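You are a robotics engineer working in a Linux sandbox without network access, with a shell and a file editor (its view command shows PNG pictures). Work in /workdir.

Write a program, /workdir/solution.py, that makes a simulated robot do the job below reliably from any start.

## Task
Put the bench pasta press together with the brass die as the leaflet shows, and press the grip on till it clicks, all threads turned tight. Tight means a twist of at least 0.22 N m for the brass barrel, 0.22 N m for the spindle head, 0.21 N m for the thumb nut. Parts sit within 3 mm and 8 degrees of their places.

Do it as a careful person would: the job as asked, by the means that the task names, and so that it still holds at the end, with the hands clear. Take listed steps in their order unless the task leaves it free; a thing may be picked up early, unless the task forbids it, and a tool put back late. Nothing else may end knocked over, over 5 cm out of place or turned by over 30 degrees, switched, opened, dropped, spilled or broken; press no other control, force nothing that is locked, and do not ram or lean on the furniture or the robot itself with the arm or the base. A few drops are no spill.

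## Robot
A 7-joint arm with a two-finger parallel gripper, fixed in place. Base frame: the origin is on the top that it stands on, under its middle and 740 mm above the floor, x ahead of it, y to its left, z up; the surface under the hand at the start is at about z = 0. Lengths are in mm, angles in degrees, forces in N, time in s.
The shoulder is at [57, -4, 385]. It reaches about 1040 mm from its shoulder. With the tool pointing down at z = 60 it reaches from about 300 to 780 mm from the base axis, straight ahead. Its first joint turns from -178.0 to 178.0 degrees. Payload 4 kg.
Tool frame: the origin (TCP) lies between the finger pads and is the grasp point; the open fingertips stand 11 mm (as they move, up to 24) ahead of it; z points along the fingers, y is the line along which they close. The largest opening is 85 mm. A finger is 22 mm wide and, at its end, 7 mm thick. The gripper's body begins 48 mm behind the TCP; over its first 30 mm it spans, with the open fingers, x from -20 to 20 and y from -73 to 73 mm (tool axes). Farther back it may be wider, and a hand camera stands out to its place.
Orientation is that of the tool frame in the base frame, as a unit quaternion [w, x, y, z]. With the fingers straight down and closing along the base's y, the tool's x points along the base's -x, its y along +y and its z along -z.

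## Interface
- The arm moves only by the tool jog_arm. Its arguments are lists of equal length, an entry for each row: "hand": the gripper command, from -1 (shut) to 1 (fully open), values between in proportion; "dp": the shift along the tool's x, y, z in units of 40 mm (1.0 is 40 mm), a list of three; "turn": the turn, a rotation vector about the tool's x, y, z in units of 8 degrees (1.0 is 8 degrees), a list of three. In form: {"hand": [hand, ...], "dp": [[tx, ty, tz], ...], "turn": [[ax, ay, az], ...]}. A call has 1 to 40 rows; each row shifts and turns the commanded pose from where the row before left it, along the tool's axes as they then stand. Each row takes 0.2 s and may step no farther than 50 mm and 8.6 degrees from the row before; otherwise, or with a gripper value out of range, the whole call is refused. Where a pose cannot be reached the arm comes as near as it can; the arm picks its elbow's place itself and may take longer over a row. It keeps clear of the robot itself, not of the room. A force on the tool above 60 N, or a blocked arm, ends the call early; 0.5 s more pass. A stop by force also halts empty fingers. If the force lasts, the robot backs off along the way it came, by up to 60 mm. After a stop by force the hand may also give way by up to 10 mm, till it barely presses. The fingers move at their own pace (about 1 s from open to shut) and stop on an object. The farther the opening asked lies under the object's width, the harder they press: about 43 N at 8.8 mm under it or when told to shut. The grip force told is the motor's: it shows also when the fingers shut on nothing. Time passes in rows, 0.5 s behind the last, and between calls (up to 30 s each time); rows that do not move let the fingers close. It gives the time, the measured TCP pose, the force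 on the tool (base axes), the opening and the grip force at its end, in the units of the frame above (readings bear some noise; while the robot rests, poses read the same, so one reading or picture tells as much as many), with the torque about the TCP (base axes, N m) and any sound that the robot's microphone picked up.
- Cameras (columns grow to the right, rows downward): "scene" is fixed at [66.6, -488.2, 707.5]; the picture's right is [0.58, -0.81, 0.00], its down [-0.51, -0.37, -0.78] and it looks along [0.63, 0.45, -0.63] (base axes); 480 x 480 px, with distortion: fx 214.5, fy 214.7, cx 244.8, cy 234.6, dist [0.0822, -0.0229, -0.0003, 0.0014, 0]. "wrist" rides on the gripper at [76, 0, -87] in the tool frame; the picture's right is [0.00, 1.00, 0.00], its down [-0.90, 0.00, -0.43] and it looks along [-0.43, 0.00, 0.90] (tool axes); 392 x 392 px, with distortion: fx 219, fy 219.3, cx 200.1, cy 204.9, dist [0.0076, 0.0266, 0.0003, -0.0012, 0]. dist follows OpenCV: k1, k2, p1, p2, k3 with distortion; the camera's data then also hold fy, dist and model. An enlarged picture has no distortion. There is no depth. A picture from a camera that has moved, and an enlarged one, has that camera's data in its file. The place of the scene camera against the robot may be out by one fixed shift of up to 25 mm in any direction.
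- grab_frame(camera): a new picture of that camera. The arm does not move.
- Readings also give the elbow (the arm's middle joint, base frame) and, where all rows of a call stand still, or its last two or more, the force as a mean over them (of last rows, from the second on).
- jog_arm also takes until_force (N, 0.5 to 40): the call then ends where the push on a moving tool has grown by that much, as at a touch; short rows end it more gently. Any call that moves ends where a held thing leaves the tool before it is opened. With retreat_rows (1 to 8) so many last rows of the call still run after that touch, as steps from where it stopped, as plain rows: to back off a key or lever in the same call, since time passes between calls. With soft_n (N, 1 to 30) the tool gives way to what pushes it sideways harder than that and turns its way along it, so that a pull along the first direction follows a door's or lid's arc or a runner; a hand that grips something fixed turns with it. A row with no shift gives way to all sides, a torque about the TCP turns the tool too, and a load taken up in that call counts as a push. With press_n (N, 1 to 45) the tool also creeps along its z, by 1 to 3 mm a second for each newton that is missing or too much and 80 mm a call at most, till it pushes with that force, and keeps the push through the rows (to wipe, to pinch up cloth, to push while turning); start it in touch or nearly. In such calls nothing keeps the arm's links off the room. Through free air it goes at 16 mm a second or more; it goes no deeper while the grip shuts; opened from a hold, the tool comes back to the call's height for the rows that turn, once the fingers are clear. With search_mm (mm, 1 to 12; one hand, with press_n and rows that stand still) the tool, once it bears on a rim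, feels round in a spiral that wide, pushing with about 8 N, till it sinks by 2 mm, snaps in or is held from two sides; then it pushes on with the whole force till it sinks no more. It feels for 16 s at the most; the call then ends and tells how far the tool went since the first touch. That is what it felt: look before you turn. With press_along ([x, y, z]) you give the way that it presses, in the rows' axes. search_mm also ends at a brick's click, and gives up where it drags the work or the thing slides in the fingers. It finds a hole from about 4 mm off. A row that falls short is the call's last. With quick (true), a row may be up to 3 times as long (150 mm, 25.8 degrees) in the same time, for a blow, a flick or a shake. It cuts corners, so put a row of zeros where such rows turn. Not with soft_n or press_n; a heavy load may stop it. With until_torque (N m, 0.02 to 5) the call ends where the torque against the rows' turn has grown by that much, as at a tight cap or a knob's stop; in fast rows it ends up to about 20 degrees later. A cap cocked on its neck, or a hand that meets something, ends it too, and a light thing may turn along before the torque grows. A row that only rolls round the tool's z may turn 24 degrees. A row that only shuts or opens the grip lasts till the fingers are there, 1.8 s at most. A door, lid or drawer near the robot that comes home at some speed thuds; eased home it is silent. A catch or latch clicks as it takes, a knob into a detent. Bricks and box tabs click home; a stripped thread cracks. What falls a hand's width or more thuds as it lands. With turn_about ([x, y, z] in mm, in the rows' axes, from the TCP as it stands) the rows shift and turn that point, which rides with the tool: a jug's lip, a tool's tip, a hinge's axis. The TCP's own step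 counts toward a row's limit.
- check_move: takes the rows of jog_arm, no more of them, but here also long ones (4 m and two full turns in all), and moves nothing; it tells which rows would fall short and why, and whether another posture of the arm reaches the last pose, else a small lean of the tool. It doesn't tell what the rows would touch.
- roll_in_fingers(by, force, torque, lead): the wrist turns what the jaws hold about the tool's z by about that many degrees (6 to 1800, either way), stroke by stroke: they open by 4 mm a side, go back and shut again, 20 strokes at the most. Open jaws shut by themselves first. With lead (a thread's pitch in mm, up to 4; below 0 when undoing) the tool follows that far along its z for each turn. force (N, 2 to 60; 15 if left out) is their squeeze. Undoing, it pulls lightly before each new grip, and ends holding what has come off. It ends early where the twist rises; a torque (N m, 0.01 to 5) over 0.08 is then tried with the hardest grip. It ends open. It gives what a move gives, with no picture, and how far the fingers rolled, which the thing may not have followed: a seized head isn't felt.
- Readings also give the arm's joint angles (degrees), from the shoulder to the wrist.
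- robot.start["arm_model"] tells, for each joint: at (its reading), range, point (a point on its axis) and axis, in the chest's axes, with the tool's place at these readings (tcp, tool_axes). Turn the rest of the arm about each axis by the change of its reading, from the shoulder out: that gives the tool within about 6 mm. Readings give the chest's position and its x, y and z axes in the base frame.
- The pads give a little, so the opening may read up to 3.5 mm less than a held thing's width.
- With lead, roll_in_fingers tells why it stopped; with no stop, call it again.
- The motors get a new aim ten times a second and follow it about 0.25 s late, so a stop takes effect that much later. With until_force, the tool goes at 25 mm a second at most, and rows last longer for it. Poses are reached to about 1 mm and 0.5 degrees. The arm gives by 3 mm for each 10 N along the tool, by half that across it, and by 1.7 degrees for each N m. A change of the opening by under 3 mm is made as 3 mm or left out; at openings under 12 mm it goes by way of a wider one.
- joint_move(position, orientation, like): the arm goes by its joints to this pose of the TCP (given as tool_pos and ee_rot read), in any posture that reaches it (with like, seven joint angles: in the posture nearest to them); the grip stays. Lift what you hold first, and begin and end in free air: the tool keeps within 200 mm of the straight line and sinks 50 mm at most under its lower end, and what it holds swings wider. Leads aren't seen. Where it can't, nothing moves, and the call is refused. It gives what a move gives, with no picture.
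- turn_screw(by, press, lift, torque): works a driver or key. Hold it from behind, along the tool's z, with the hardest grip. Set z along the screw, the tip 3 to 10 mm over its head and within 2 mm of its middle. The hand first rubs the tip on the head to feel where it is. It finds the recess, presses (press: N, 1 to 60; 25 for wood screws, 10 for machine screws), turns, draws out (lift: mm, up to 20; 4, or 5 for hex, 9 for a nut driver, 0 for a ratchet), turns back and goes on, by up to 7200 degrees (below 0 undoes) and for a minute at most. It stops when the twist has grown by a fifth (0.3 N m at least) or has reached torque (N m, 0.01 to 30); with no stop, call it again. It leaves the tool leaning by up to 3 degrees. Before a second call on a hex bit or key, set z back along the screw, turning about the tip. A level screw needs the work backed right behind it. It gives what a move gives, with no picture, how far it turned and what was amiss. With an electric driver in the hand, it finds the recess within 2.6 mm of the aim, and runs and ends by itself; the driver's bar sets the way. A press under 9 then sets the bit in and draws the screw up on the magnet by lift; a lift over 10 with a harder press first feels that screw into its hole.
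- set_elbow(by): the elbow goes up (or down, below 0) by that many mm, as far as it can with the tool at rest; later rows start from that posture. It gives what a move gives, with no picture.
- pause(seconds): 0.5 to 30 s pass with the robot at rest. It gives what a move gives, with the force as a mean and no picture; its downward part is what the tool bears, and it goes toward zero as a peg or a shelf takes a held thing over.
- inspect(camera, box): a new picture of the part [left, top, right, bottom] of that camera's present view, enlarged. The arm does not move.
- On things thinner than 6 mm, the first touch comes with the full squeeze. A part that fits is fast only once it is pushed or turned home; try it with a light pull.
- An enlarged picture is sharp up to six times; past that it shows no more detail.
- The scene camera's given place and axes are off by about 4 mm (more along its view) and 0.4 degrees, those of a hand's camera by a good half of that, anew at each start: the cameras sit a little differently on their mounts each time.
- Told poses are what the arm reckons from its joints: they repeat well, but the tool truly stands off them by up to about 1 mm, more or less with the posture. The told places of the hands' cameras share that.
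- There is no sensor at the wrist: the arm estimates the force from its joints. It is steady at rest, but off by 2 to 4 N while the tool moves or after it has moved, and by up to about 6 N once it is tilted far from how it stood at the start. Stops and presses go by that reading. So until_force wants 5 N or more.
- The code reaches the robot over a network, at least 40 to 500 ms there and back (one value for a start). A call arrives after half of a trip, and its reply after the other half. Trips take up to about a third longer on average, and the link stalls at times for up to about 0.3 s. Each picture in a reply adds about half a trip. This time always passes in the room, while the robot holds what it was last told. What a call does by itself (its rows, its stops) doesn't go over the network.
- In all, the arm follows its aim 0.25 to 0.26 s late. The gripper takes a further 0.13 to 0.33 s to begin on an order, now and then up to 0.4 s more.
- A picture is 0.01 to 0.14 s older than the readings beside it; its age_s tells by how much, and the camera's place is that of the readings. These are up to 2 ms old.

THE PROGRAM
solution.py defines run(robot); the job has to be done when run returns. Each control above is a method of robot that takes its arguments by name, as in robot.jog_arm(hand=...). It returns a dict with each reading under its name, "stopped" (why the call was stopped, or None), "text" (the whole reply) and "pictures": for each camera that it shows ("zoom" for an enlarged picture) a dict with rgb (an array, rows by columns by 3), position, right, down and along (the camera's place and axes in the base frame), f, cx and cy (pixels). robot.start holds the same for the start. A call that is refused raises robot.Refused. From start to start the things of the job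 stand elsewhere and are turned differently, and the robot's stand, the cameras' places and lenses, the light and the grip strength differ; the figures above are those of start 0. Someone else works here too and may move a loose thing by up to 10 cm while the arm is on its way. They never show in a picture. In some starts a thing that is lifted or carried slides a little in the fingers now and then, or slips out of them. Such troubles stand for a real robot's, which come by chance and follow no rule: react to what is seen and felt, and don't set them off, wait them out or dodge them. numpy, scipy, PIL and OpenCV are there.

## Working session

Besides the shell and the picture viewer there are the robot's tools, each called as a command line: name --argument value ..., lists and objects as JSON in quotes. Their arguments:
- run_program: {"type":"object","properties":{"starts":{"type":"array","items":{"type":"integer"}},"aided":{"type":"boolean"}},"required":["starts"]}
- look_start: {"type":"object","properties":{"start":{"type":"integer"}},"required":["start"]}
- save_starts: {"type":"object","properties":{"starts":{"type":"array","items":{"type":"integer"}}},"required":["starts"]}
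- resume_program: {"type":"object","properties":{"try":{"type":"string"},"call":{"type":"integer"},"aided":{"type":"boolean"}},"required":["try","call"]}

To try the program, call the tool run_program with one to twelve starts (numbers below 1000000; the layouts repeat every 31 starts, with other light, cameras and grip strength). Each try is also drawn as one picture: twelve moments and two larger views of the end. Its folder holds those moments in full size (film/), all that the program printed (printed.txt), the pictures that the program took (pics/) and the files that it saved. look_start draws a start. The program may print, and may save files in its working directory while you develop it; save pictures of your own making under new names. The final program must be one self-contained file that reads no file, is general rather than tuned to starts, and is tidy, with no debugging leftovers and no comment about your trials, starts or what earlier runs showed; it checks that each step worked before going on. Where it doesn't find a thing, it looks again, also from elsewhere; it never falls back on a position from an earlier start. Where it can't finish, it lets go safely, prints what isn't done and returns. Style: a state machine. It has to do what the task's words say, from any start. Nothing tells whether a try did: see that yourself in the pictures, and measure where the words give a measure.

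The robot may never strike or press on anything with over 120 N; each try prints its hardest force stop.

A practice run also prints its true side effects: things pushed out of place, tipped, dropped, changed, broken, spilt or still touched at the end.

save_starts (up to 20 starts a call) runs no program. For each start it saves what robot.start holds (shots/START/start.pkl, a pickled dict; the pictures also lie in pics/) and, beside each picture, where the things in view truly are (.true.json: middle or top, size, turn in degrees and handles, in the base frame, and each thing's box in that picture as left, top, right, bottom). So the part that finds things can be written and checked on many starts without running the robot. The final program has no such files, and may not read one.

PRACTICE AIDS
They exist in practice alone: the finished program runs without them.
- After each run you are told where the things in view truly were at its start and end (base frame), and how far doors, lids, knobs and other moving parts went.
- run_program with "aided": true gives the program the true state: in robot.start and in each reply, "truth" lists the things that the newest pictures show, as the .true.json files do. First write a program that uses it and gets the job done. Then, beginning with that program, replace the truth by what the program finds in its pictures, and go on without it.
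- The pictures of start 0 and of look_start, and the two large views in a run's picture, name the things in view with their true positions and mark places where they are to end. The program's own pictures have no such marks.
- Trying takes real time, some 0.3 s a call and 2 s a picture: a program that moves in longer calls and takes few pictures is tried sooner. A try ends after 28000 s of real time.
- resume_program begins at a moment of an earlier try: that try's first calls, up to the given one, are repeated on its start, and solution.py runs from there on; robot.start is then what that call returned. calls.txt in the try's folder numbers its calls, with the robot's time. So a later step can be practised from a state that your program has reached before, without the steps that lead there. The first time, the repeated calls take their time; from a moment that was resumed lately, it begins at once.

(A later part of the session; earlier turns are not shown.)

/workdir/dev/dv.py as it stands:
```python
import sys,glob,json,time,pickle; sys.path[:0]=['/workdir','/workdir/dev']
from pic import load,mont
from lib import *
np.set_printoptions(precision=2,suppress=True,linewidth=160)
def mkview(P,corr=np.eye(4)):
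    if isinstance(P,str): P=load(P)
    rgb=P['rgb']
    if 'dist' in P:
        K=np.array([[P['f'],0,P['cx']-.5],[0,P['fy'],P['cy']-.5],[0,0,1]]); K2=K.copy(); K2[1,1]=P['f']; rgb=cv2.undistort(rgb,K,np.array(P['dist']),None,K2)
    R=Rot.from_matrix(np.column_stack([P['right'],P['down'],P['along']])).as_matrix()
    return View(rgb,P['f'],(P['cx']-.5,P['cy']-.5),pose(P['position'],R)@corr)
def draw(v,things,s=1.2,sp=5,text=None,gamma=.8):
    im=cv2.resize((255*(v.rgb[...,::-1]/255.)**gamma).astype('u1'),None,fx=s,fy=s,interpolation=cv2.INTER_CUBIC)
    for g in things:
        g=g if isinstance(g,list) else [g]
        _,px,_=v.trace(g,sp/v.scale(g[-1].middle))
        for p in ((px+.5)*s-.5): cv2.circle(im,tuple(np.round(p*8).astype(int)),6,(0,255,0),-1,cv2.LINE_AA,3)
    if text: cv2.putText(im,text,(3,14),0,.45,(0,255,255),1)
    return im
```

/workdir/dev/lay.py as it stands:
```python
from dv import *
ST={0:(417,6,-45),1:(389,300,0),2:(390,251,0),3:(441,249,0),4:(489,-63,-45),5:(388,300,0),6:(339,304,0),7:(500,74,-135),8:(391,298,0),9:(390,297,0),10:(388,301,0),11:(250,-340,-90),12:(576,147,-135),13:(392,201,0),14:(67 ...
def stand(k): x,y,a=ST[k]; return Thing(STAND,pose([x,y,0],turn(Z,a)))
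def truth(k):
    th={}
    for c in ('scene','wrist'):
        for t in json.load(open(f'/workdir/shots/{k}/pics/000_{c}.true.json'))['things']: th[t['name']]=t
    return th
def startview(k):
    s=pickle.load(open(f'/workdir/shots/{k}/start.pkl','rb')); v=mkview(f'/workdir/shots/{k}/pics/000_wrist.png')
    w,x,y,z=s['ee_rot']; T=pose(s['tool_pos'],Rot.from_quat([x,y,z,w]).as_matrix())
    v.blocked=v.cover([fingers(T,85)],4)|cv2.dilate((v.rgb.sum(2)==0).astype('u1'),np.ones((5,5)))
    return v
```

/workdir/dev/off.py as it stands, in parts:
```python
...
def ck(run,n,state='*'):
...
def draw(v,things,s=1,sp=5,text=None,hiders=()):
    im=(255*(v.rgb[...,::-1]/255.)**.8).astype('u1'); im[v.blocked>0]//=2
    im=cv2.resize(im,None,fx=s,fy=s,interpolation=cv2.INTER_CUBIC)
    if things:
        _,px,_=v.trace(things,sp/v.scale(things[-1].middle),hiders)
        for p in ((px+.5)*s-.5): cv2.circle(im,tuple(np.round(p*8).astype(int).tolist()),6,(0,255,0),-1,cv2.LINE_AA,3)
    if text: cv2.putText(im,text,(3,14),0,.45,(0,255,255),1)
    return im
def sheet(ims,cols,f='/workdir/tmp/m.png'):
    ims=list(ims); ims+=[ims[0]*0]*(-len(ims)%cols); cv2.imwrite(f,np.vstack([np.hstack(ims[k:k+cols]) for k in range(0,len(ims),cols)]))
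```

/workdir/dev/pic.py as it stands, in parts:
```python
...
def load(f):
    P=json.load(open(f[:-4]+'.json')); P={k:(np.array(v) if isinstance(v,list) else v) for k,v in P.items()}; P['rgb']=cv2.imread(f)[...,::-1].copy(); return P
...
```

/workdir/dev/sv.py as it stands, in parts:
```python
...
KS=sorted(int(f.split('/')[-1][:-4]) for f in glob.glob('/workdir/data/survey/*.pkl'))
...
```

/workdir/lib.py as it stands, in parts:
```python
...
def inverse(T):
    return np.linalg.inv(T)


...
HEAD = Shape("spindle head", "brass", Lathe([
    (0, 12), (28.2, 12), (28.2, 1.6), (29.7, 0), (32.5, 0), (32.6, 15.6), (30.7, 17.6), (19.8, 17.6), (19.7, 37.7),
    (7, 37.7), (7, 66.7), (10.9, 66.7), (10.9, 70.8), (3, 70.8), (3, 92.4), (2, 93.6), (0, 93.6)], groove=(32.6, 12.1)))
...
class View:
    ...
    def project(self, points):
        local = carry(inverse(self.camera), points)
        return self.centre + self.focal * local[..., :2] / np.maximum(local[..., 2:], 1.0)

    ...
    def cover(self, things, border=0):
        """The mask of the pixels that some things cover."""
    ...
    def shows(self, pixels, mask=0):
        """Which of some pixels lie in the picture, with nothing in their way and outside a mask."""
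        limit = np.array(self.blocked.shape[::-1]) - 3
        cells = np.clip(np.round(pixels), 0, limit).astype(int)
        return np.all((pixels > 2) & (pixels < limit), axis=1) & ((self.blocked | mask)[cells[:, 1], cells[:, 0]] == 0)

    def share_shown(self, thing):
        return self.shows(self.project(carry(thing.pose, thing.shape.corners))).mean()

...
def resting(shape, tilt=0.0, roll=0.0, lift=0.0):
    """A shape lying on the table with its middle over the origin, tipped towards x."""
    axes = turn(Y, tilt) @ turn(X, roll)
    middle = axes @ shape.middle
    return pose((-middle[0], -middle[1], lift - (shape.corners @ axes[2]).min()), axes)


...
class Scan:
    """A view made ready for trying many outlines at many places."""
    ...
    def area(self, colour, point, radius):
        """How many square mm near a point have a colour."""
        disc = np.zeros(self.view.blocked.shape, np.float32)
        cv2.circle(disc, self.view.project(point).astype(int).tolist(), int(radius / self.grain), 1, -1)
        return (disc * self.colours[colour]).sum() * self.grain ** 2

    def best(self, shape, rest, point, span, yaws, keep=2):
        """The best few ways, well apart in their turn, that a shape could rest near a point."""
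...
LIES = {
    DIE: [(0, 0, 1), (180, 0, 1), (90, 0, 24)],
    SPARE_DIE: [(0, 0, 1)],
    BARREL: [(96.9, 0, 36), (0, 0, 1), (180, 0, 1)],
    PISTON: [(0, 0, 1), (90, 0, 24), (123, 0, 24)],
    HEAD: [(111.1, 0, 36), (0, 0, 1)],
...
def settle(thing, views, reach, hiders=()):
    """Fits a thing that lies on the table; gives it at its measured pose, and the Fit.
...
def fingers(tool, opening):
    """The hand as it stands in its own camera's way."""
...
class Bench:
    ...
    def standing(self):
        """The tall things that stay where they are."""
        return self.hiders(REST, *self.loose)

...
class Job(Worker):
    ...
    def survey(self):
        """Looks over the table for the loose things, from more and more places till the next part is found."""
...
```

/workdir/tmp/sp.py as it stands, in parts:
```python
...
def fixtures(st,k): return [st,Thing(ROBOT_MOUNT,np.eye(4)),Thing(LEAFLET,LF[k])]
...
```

View /workdir/tmp/m.png

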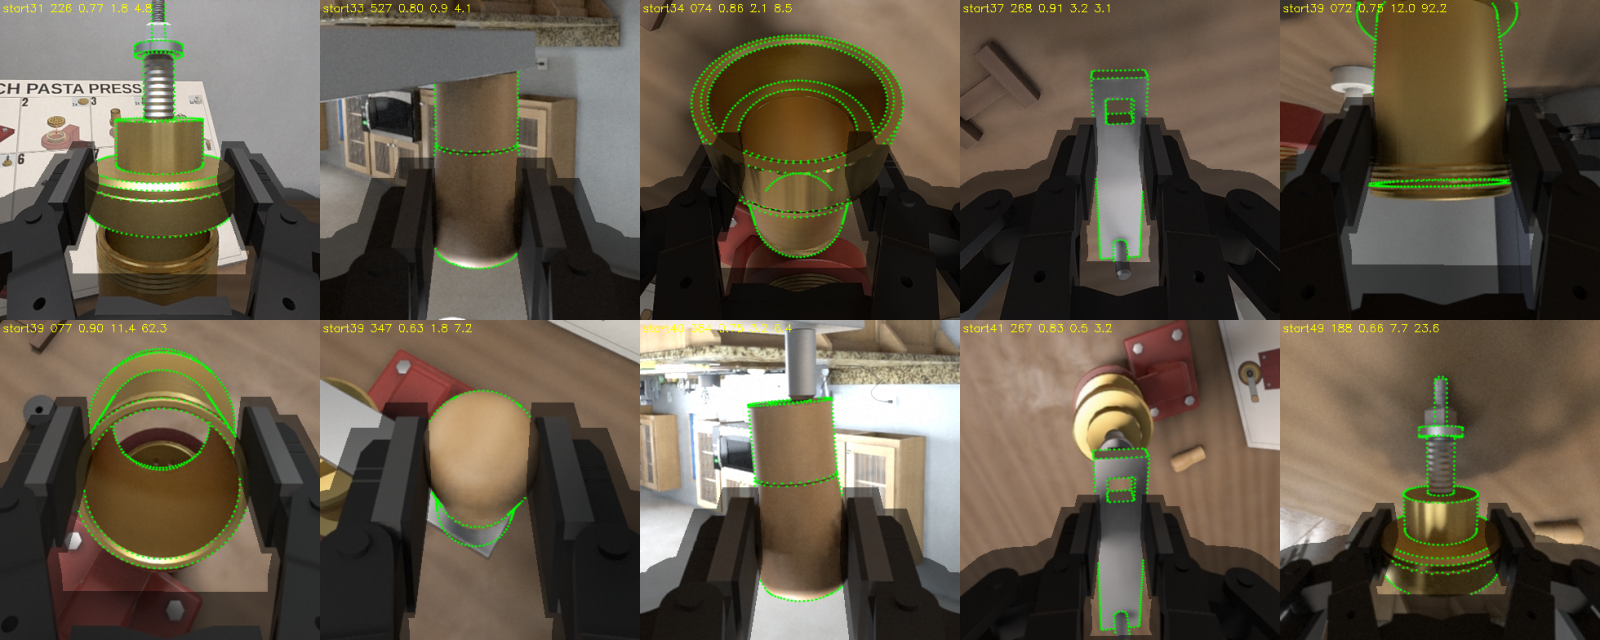

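```bash
cd /workdir; sed -n '190,200p' runs/032_start49/calls.txt | cut -c1-200; for d in runs/032_start*; do cp -r $d/pics data/b032/$(basename $d)/; done; cat runs/032_start49/pics/060_zoom.json | head -c 600; cat dev/sv.py; ls tmp/*.py
```

```text
190 446.8 s jog_arm
191 448.7 s jog_arm
192 450.1 s jog_arm
193 452.1 s joint_move
194 452.4 s inspect
195 452.8 s inspect
196 455.9 s pause
197 457.7 s joint_move
198 458.0 s inspect
199 458.4 s inspect
200 459.3 s inspect
from lay import *
KS=sorted(int(f.split('/')[-1][:-4]) for f in glob.glob('/workdir/data/survey/*.pkl'))
def survey(k):
    D=pickle.load(open(f'/workdir/data/survey/{k}.pkl','rb')); V=[]
    for d in D['views']:
        v=View(d['rgb'],d['focal'],d['centre'],d['camera']); v.blocked=d['blocked']; v.tag=d['tag']; v.spot=d.get('spot'); v.tool=d['tool']; V.append(v)
    return Thing(STAND,D['stand']),V,{**truth(k),**D['truth']}
tmp/a.py
tmp/an.py
tmp/ck.py
tmp/e.py
tmp/e1.py
tmp/fm.py
tmp/lf.py
tmp/mkworld.py
tmp/mock.py
tmp/odd.py
tmp/pl.py
tmp/pl2.py
tmp/pl3.py
tmp/rec.py
tmp/sp.py
tmp/sq.py
tmp/st.py
tmp/un.pycat: runs/032_start49/pics/060_zoom.json: No such file or directory
```

```bash
cd /workdir; ls runs/032_start49/pics | sed -n '120,130p'; cat runs/032_start49/pics/002_zoom.json | head -c 700; echo; cat tmp/rec.py; cat dev/lay.py
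```

```text
189_zoom.png
190_zoom.json
190_zoom.png
193_zoom.json
193_zoom.png
196_zoom.json
196_zoom.png
202_zoom.json
202_zoom.png
209_zoom.json
209_zoom.png
{"position": [360.2, 297.7, 476.8], "right": [0.0006, 1.0, 0.0004], "down": [0.9018, -0.0007, 0.4321], "along": [0.4321, 0.0002, -0.9018], "f": 489.2, "cx": 439.0, "cy": 324.8, "age_s": 0.076}
import sys; sys.path[:0]=['/workdir/dev','/workdir/tmp']
from sp import *
out=[]
for k in KS[int(sys.argv[3])::2]:
    st,V,T=survey(k)
    for n,v in enumerate(V):
        if v.tag!='spot': continue
        t0=time.time(); v.blocked=v.blocked|v.cover(fixtures(st,k),4)
        if not v.shows(v.project(v.spot[None]),v.blocked)[0]: continue
        import lib; lib.STATS=[]
        r=recognise(v,v.spot,list(LIES),list(LIES) if sys.argv[2]=='u' else ())
        o=dict(k=k,n=n,near=min((np.linalg.norm(v.spot[:2]-t['centre'][:2]),q) for q,t in T.items()),time=time.time()-t0,name=None)
        if r:
            t,f=r; name=t.shape.name; tt=T.get(name)
            o.update(name=name,f=f.score,e=f.evidence,pose=t.pose,d=np.linalg.norm(t.middle-tt['centre']) if tt else -1,tilt=angle_between(t.axis,Z),ttilt=tt and tt['tilt'],dyaw=tt and wrap(bearing(t.pose[:3,0])-tt['yaw']))
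        o['all']=[(t.shape.name,np.linalg.norm(t.middle-T[t.shape.name]['centre']) if t.shape.name in T else -1,angle_between(t.axis,Z),*x) for t,*x in lib.STATS]; out.append(o)
pickle.dump(out,open(sys.argv[1],'wb'))
from dv import *
ST={0:(417,6,-45),1:(389,300,0),2:(390,251,0),3:(441,249,0),4:(489,-63,-45),5:(388,300,0),6:(339,304,0),7:(500,74,-135),8:(391,298,0),9:(390,297,0),10:(388,301,0),11:(250,-340,-90),12:(576,147,-135),13:(392,201,0),14:(67,487,45),16:(388,202,0),17:(421,-138,-45),18:(459,146,180),19:(392,249,0),20:(345,8,-45),21:(486,-66,-45),22:(390,300,0),23:(486,-62,-45),24:(455,-31,-45),25:(417,6,-45),27:(391,301,0),28:(288,302,0),30:(512,192,180)}
def stand(k): x,y,a=ST[k]; return Thing(STAND,pose([x,y,0],turn(Z,a)))
def truth(k):
    th={}
    for c in ('scene','wrist'):
        for t in json.load(open(f'/workdir/shots/{k}/pics/000_{c}.true.json'))['things']: th[t['name']]=t
    return th
def startview(k):
    s=pickle.load(open(f'/workdir/shots/{k}/start.pkl','rb')); v=mkview(f'/workdir/shots/{k}/pics/000_wrist.png')
    w,x,y,z=s['ee_rot']; T=pose(s['tool_pos'],Rot.from_quat([x,y,z,w]).as_matrix())
    v.blocked=v.cover([fingers(T,85)],4)|cv2.dilate((v.rgb.sum(2)==0).astype('u1'),np.ones((5,5)))
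    return v
```

```bash
cd /workdir; ls runs/032_start49/pics | grep png | tr '\n' ' ' | cut -c 700-; grep "None$" runs/032_start49/log.txt | tr '\n' ';' | cut -c1-900
```

```text
.png 177_zoom.png 180_zoom.png 184_zoom.png 187_zoom.png 188_zoom.png 189_zoom.png 190_zoom.png 193_zoom.png 196_zoom.png 202_zoom.png 209_zoom.png 213_zoom.png 217_zoom.png 224_zoom.png 231_zoom.png 232_zoom.png 235_zoom.png 236_zoom.png 237_zoom.png 238_zoom.png 240_zoom.png 241_zoom.png 244_zoom.png 245_zoom.png 246_zoom.png 247_zoom.png 250_zoom.png 251_zoom.png 254_zoom.png 255_zoom.png 256_zoom.png 257_zoom.png 259_zoom.png 260_zoom.png 261_zoom.png 262_zoom.png 263_zoom.png 266_zoom.png 268_zoom.png 270_zoom.png 271_zoom.png 274_zoom.png 275_zoom.png 276_zoom.png 277_zoom.png 279_zoom.png 280_zoom.png 283_zoom.png 285_zoom.png 286_zoom.png 287_zoom.png 289_zoom.png 290_zoom.png 293_zoom.png 294_zoom.png 295_zoom.png 296_zoom.png 298_zoom.png 299_zoom.png 302_zoom.png 303_zoom.png 304_zoom.png 305_zoom.png 308_zoom.png 309_zoom.png 310_zoom.png 311_zoom.png 313_zoom.png 315_zoom.png 317_zoom.png 318_zoom.png 322_zoom.png 323_zoom.png 324_zoom.png 325_zoom.png 327_zoom.png 328_zoom.png 331_zoom.png 332_zoom.png 333_zoom.png 334_zoom.png 336_zoom.png 337_zoom.png 340_zoom.png 341_zoom.png 342_zoom.png 343_zoom.png 345_zoom.png 346_zoom.png 
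spot 28 [518.2 131.5  15. ] None;spot 195 [360.6 387.1  15. ] None;spot 204 [361.  386.5  15. ] None;spot 213 [361.  386.3  15. ] None;spot 217 [355.2 387.5  15. ] None;spot 223 [353.2 384.   15. ] None;spot 232 [361.1 386.7  15. ] None;spot 241 [360.  386.4  15. ] None;spot 250 [360.1 386.7  15. ] None;spot 259 [361.7 386.6  15. ] None;spot 263 [354.2 388.2  15. ] None;spot 277 [361.  386.1  15. ] None;spot 286 [361.2 387.   15. ] None;spot 295 [360.9 387.2  15. ] None;spot 304 [360.7 386.1  15. ] None;
```

```bash
cd /workdir; cat > tmp/a.py <<'E'
import sys; sys.path.insert(0,'dev')
from off import *
from dv import mkview
j=ck('032_start49',229); ims=[]
for n in (231,240,262,235):
    v=mkview(f'runs/032_start49/pics/{n}_zoom.png',j.arm.mount_error); tool=v.camera@inverse(j.arm.mount); v.blocked=v.cover([fingers(tool,85)],4)|v.cover(j.bench.standing(),4)
    p=np.array([360,386,15.]); scan=Scan(v,p,1.0); print(n,'area',scan.area('brass',p,45),3*HEAD.radius)
    g=[]
    for tilt,roll,turns in LIES[HEAD]: g+=scan.best(HEAD,resting(HEAD,tilt,roll),p,36,np.arange(turns)*360/turns)
    for l,t in g:
        th,r=settle(t,[v],3); print('  ',round(l,2),round(r.score,2),round(r.length),th.middle,round(v.share_shown(th),2))
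    th,r=settle(g[0][1],[v],3); ims.append(draw(v,[th]))
sheet(ims,4)
E
python tmp/a.py
```

```text
231 area 1952.244138347804 170.93393460632677
   0.57 0.58 1026 [383.02 369.6   19.21] 1.0
   0.4 0.16 1124 [376.42 401.93  19.21] 1.0
   0.46 0.18 982 [353.39 396.14  46.8 ] 1.0
240 area 1941.424609652233 170.93393460632677
   0.56 0.55 1022 [382.93 369.84  19.21] 1.0
   0.41 0.16 1127 [376.04 402.17  19.21] 1.0
   0.49 0.18 989 [353.25 396.33  46.8 ] 1.0
262 area 0.0 170.93393460632677
   0.0 0.0 0 [360.93 384.72  19.21] 0.0
   0.0 0.0 0 [360.93 384.72  19.21] 0.0
   0.0 0.0 0 [367.02 376.38  46.8 ] 0.0
235 area 2018.8257468286715 170.93393460632677
   0.58 0.54 1111 [380.37 368.43  19.21] 1.0
   0.47 0.24 1162 [341.01 379.79  19.21] 1.0
   0.59 0.27 790 [360.05 393.26  46.8 ] 1.0
```

View /workdir/tmp/m.png

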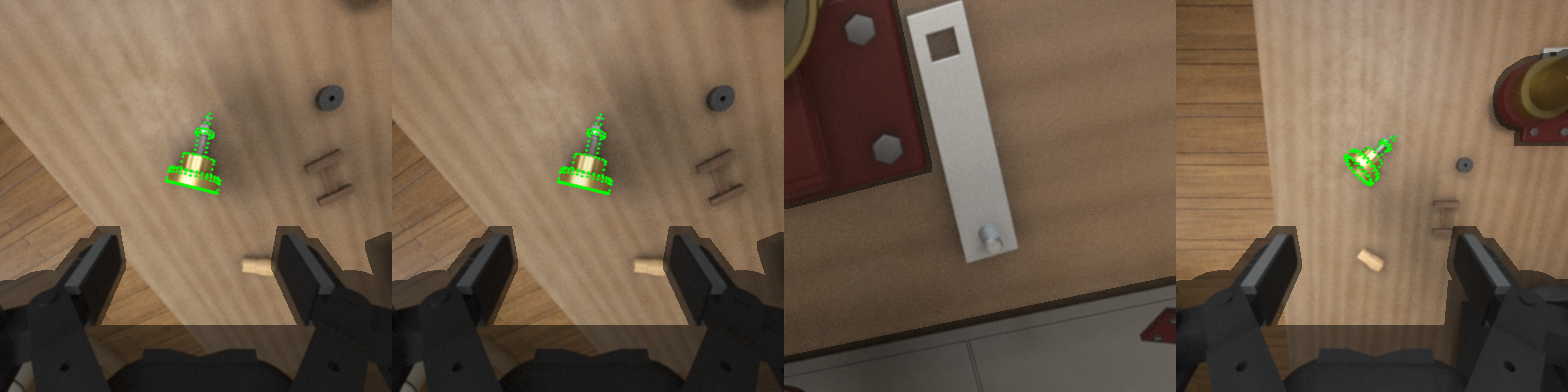

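```bash
cd /workdir; cat > dev/t_rec.py <<'E'
import sys; sys.path[:0]=['/workdir/dev','/workdir/tmp']
from sp import *
from multiprocessing import Pool
def one(k):
    st,V,T=survey(k); out=[]
    for n,v in enumerate(V):
        if v.tag!='spot': continue
        v.blocked=v.blocked|v.cover(fixtures(st,k),4)
        if not v.shows(v.project(v.spot[None]),v.blocked)[0]: continue
        scan,guesses=Scan(v,v.spot,1.0),[]
        for shape in LIES:
            if scan.area(shape.colour,v.spot,45)>3*shape.radius:
                for i,(tilt,roll,turns) in enumerate(LIES[shape]):
                    guesses+=[(l,t,i) for l,t in scan.best(shape,resting(shape,tilt,roll),v.spot,36,np.arange(turns)*360/turns)]
        guesses.sort(key=lambda e:-e[0]); rows=[]
        for l,g,i in guesses[:7]:
            if l>.4:
                t,r=settle(g,[v],3); tt=T.get(t.shape.name)
                rows.append((t.shape.name,i,l,r.score,r.evidence,v.share_shown(t),np.linalg.norm(t.middle-tt['centre']) if tt else -1))
        out.append((k,n,min((np.linalg.norm(v.spot[:2]-t['centre'][:2]),q) for q,t in T.items()),rows))
    return out
pickle.dump(sum(Pool(2).map(one,KS),[]),open('/workdir/tmp/rec.pkl','wb'))
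E
time python dev/t_rec.py; cat > tmp/a.py <<'E'
import pickle,numpy as np
np.set_printoptions(precision=2,linewidth=200)
R=pickle.load(open('tmp/rec.pkl','rb')); print(len(R))
for name in sorted({r[0] for o in R for r in o[3]}):
    T=[];F=[];U=[]
    for k,n,near,rows in R:
        good=[r for r in rows if 0<=r[6]<7 and r[1]==0 and r[3]>.35]; best=max(good,key=lambda r:r[4],default=None)
        if best and best[0]==name: T.append((best[3]+.35*best[2],best[2]))
        for r in rows:
            if r[0]==name and r[5]>.35 and r[6]>=0 and not(r[6]<7 and r[1]==0) and (best is None or r[4]>best[4]): (F if r[1]==0 else U).append((round(r[3]+.35*r[2],2),round(r[2],2),r[1],k,n,near[1][:9],round(near[0])))
    T=np.array(T).reshape(-1,2); print(name,len(T),np.sort(T[:,0])[:6],np.sort(T[:,1])[:4],'\n   false',str(sorted(F)[::-1][:3]).replace('np.float64',''),'\n   upset',str(sorted(U)[::-1][:3]).replace('np.float64',''))
E
python tmp/a.py
```

```text
390
blue die 16 [0.98 0.99 0.99 1.06 1.07 1.1 ] [0.48 0.83 0.84 0.88] 
   false [] 
   upset []
brass barrel 73 [0.93 1.05 1.05 1.05 1.05 1.06] [0.63 0.64 0.69 0.71] 
   false [(0.44, 0.63, 0, 15, 41, 'brass bar', 39)] 
   upset [(0.46, 0.61, 1, 7, 36, 'brass bar', 37), (0.43, 0.67, 2, 7, 36, 'brass bar', 37), (0.39, 0.69, 2, 15, 41, 'brass bar', 39)]
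brass die 46 [1.03 1.05 1.07 1.07 1.08 1.1 ] [0.92 1.05 1.11 1.14] 
   false [(0.58, 0.81, 0, 7, 36, 'brass bar', 37), (0.57, 0.8, 0, 15, 41, 'brass bar', 39), (0.49, 0.65, 0, 9, 36, 'brass bar', 38)] 
   upset [(0.71, 0.85, 2, 19, 12, 'brass bar', 43), (0.66, 0.85, 2, 19, 12, 'brass bar', 43), (0.5, 0.65, 1, 7, 36, 'brass bar', 37)]
crank arm 58 [1.   1.02 1.07 1.08 1.08 1.08] [0.8  0.84 0.84 0.85] 
   false [(1.12, 1.05, 0, 15, 42, 'crank arm', 34), (1.12, 1.04, 0, 15, 42, 'crank arm', 34), (1.12, 0.98, 0, 5, 33, 'crank arm', 6)] 
   upset [(1.15, 1.12, 3, 9, 27, 'crank res', 20), (1.11, 1.1, 3, 9, 14, 'crank arm', 18), (0.95, 0.97, 3, 5, 33, 'crank arm', 6)]
piston 46 [0.97 1.04 1.04 1.06 1.08 1.08] [0.65 0.83 0.95 0.98] 
   false [] 
   upset [(0.59, 0.68, 1, 19, 12, 'brass bar', 43), (0.49, 0.65, 1, 4, 14, 'crank arm', 44)]
spindle head 46 [0.83 0.84 0.86 0.87 0.87 0.89] [0.75 0.75 0.78 0.78] 
   false [(0.48, 0.64, 0, 4, 14, 'crank arm', 44), (0.48, 0.61, 0, 7, 36, 'brass bar', 37), (0.45, 0.7, 0, 19, 12, 'brass bar', 43)] 
   upset [(0.45, 0.61, 1, 7, 36, 'brass bar', 37), (0.41, 0.64, 1, 9, 36, 'brass bar', 38), (0.39, 0.63, 1, 15, 41, 'brass bar', 39)]
thumb nut 32 [1.12 1.16 1.18 1.18 1.19 1.19] [0.97 1.   1.01 1.03] 
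   false [(0.5, 0.51, 0, 11, 25, 'brass bar', 123), (0.49, 0.54, 0, 11, 9, 'brass bar', 132), (0.48, 0.44, 0, 15, 19, 'brass bar', 182)] 
   upset [(0.68, 0.81, 2, 9, 27, 'crank res', 20), (0.66, 0.7, 2, 9, 14, 'crank arm', 18), (0.64, 0.52, 3, 15, 39, 'brass bar', 187)]
wooden grip 35 [0.95 1.05 1.05 1.06 1.07 1.1 ] [0.71 0.86 0.91 0.92] 
   false [(0.74, 0.68, 0, 19, 12, 'brass bar', 43)] 
   upset []
real	2m44.859s
user	4m54.648s
sys	0m1.697s
```

```bash
cd /workdir; ls; ls src dev; wc -l src/*; cat dev/build.sh; cat dev/ed.py
```

```text
data
dev
layouts.txt
lib.py
pics
runs
shots
solution.py
src
start0
tmp
dev:
base.py
build.sh
dm.py
dv.py
ed.py
kin.py
lay.py
log.sh
meas.py
meas2.py
meas3.py
mont.py
off.py
pic.py
sv.py
t_collect.py
t_common.py
t_creep.py
t_head.py
t_held.py
t_jm.py
t_m1.py
t_m2.py
t_m3.py
t_m4.py
t_m5.py
t_m6.py
t_m7.py
t_m8.py
t_m9.py
t_rec.py
t_res.py
t_restore.py
t_survey.py
tomo.py
views.py

src:
00_head.py
10_shapes.py
20_kit.py
30_fit.py
35_find.py
40_kin.py
45_space.py
50_arm.py
55_debug.py
60_plan.py
65_bench.py
70_job.py
    90 src/00_head.py
   196 src/10_shapes.py
    38 src/20_kit.py
   146 src/30_fit.py
   280 src/35_find.py
    89 src/40_kin.py
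   147 src/45_space.py
   192 src/50_arm.py
    13 src/55_debug.py
   219 src/60_plan.py
   102 src/65_bench.py
   585 src/70_job.py
  2097 total
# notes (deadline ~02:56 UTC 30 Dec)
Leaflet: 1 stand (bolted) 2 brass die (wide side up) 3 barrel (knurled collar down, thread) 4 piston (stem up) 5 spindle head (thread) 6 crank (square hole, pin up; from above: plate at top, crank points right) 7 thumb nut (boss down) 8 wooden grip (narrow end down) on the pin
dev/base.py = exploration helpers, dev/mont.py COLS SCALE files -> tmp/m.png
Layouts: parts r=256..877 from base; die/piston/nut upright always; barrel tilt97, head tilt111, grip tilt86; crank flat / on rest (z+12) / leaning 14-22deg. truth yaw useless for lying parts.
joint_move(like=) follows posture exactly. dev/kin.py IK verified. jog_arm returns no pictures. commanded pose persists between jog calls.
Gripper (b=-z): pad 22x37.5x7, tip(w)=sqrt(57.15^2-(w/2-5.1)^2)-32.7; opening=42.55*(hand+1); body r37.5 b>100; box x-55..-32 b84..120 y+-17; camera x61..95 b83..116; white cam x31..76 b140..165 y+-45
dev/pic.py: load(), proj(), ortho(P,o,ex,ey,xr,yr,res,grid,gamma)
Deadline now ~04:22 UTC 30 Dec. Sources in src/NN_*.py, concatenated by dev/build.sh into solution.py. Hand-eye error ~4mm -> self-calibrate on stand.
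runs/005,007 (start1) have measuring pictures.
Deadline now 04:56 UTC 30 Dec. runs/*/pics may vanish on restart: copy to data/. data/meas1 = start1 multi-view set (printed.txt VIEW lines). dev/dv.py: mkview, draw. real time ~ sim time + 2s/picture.
joint_move sometimes refuses ("found no way") -> need fallback.
#!/bin/bash
# build.sh [extras]: debug build; build.sh final: stripped build
cd /workdir; cat src/*.py > lib.py
if [ "$1" = final ]; then grep -v '  #D$' lib.py > solution.py; else cat lib.py $@ > solution.py; fi
def edit(p,*pairs):
    p='/workdir/src/'+p; s=open(p).read()
    for a,b in zip(pairs[::2],pairs[1::2]):
        if isinstance(a,tuple):
            i=s.index(a[0]); j=s.index(a[1],i); s=s[:i]+b+s[j:]
        else:
            assert s.count(a)==1,(s.count(a),a); s=s.replace(a,b)
    open(p,'w').write(s)
```

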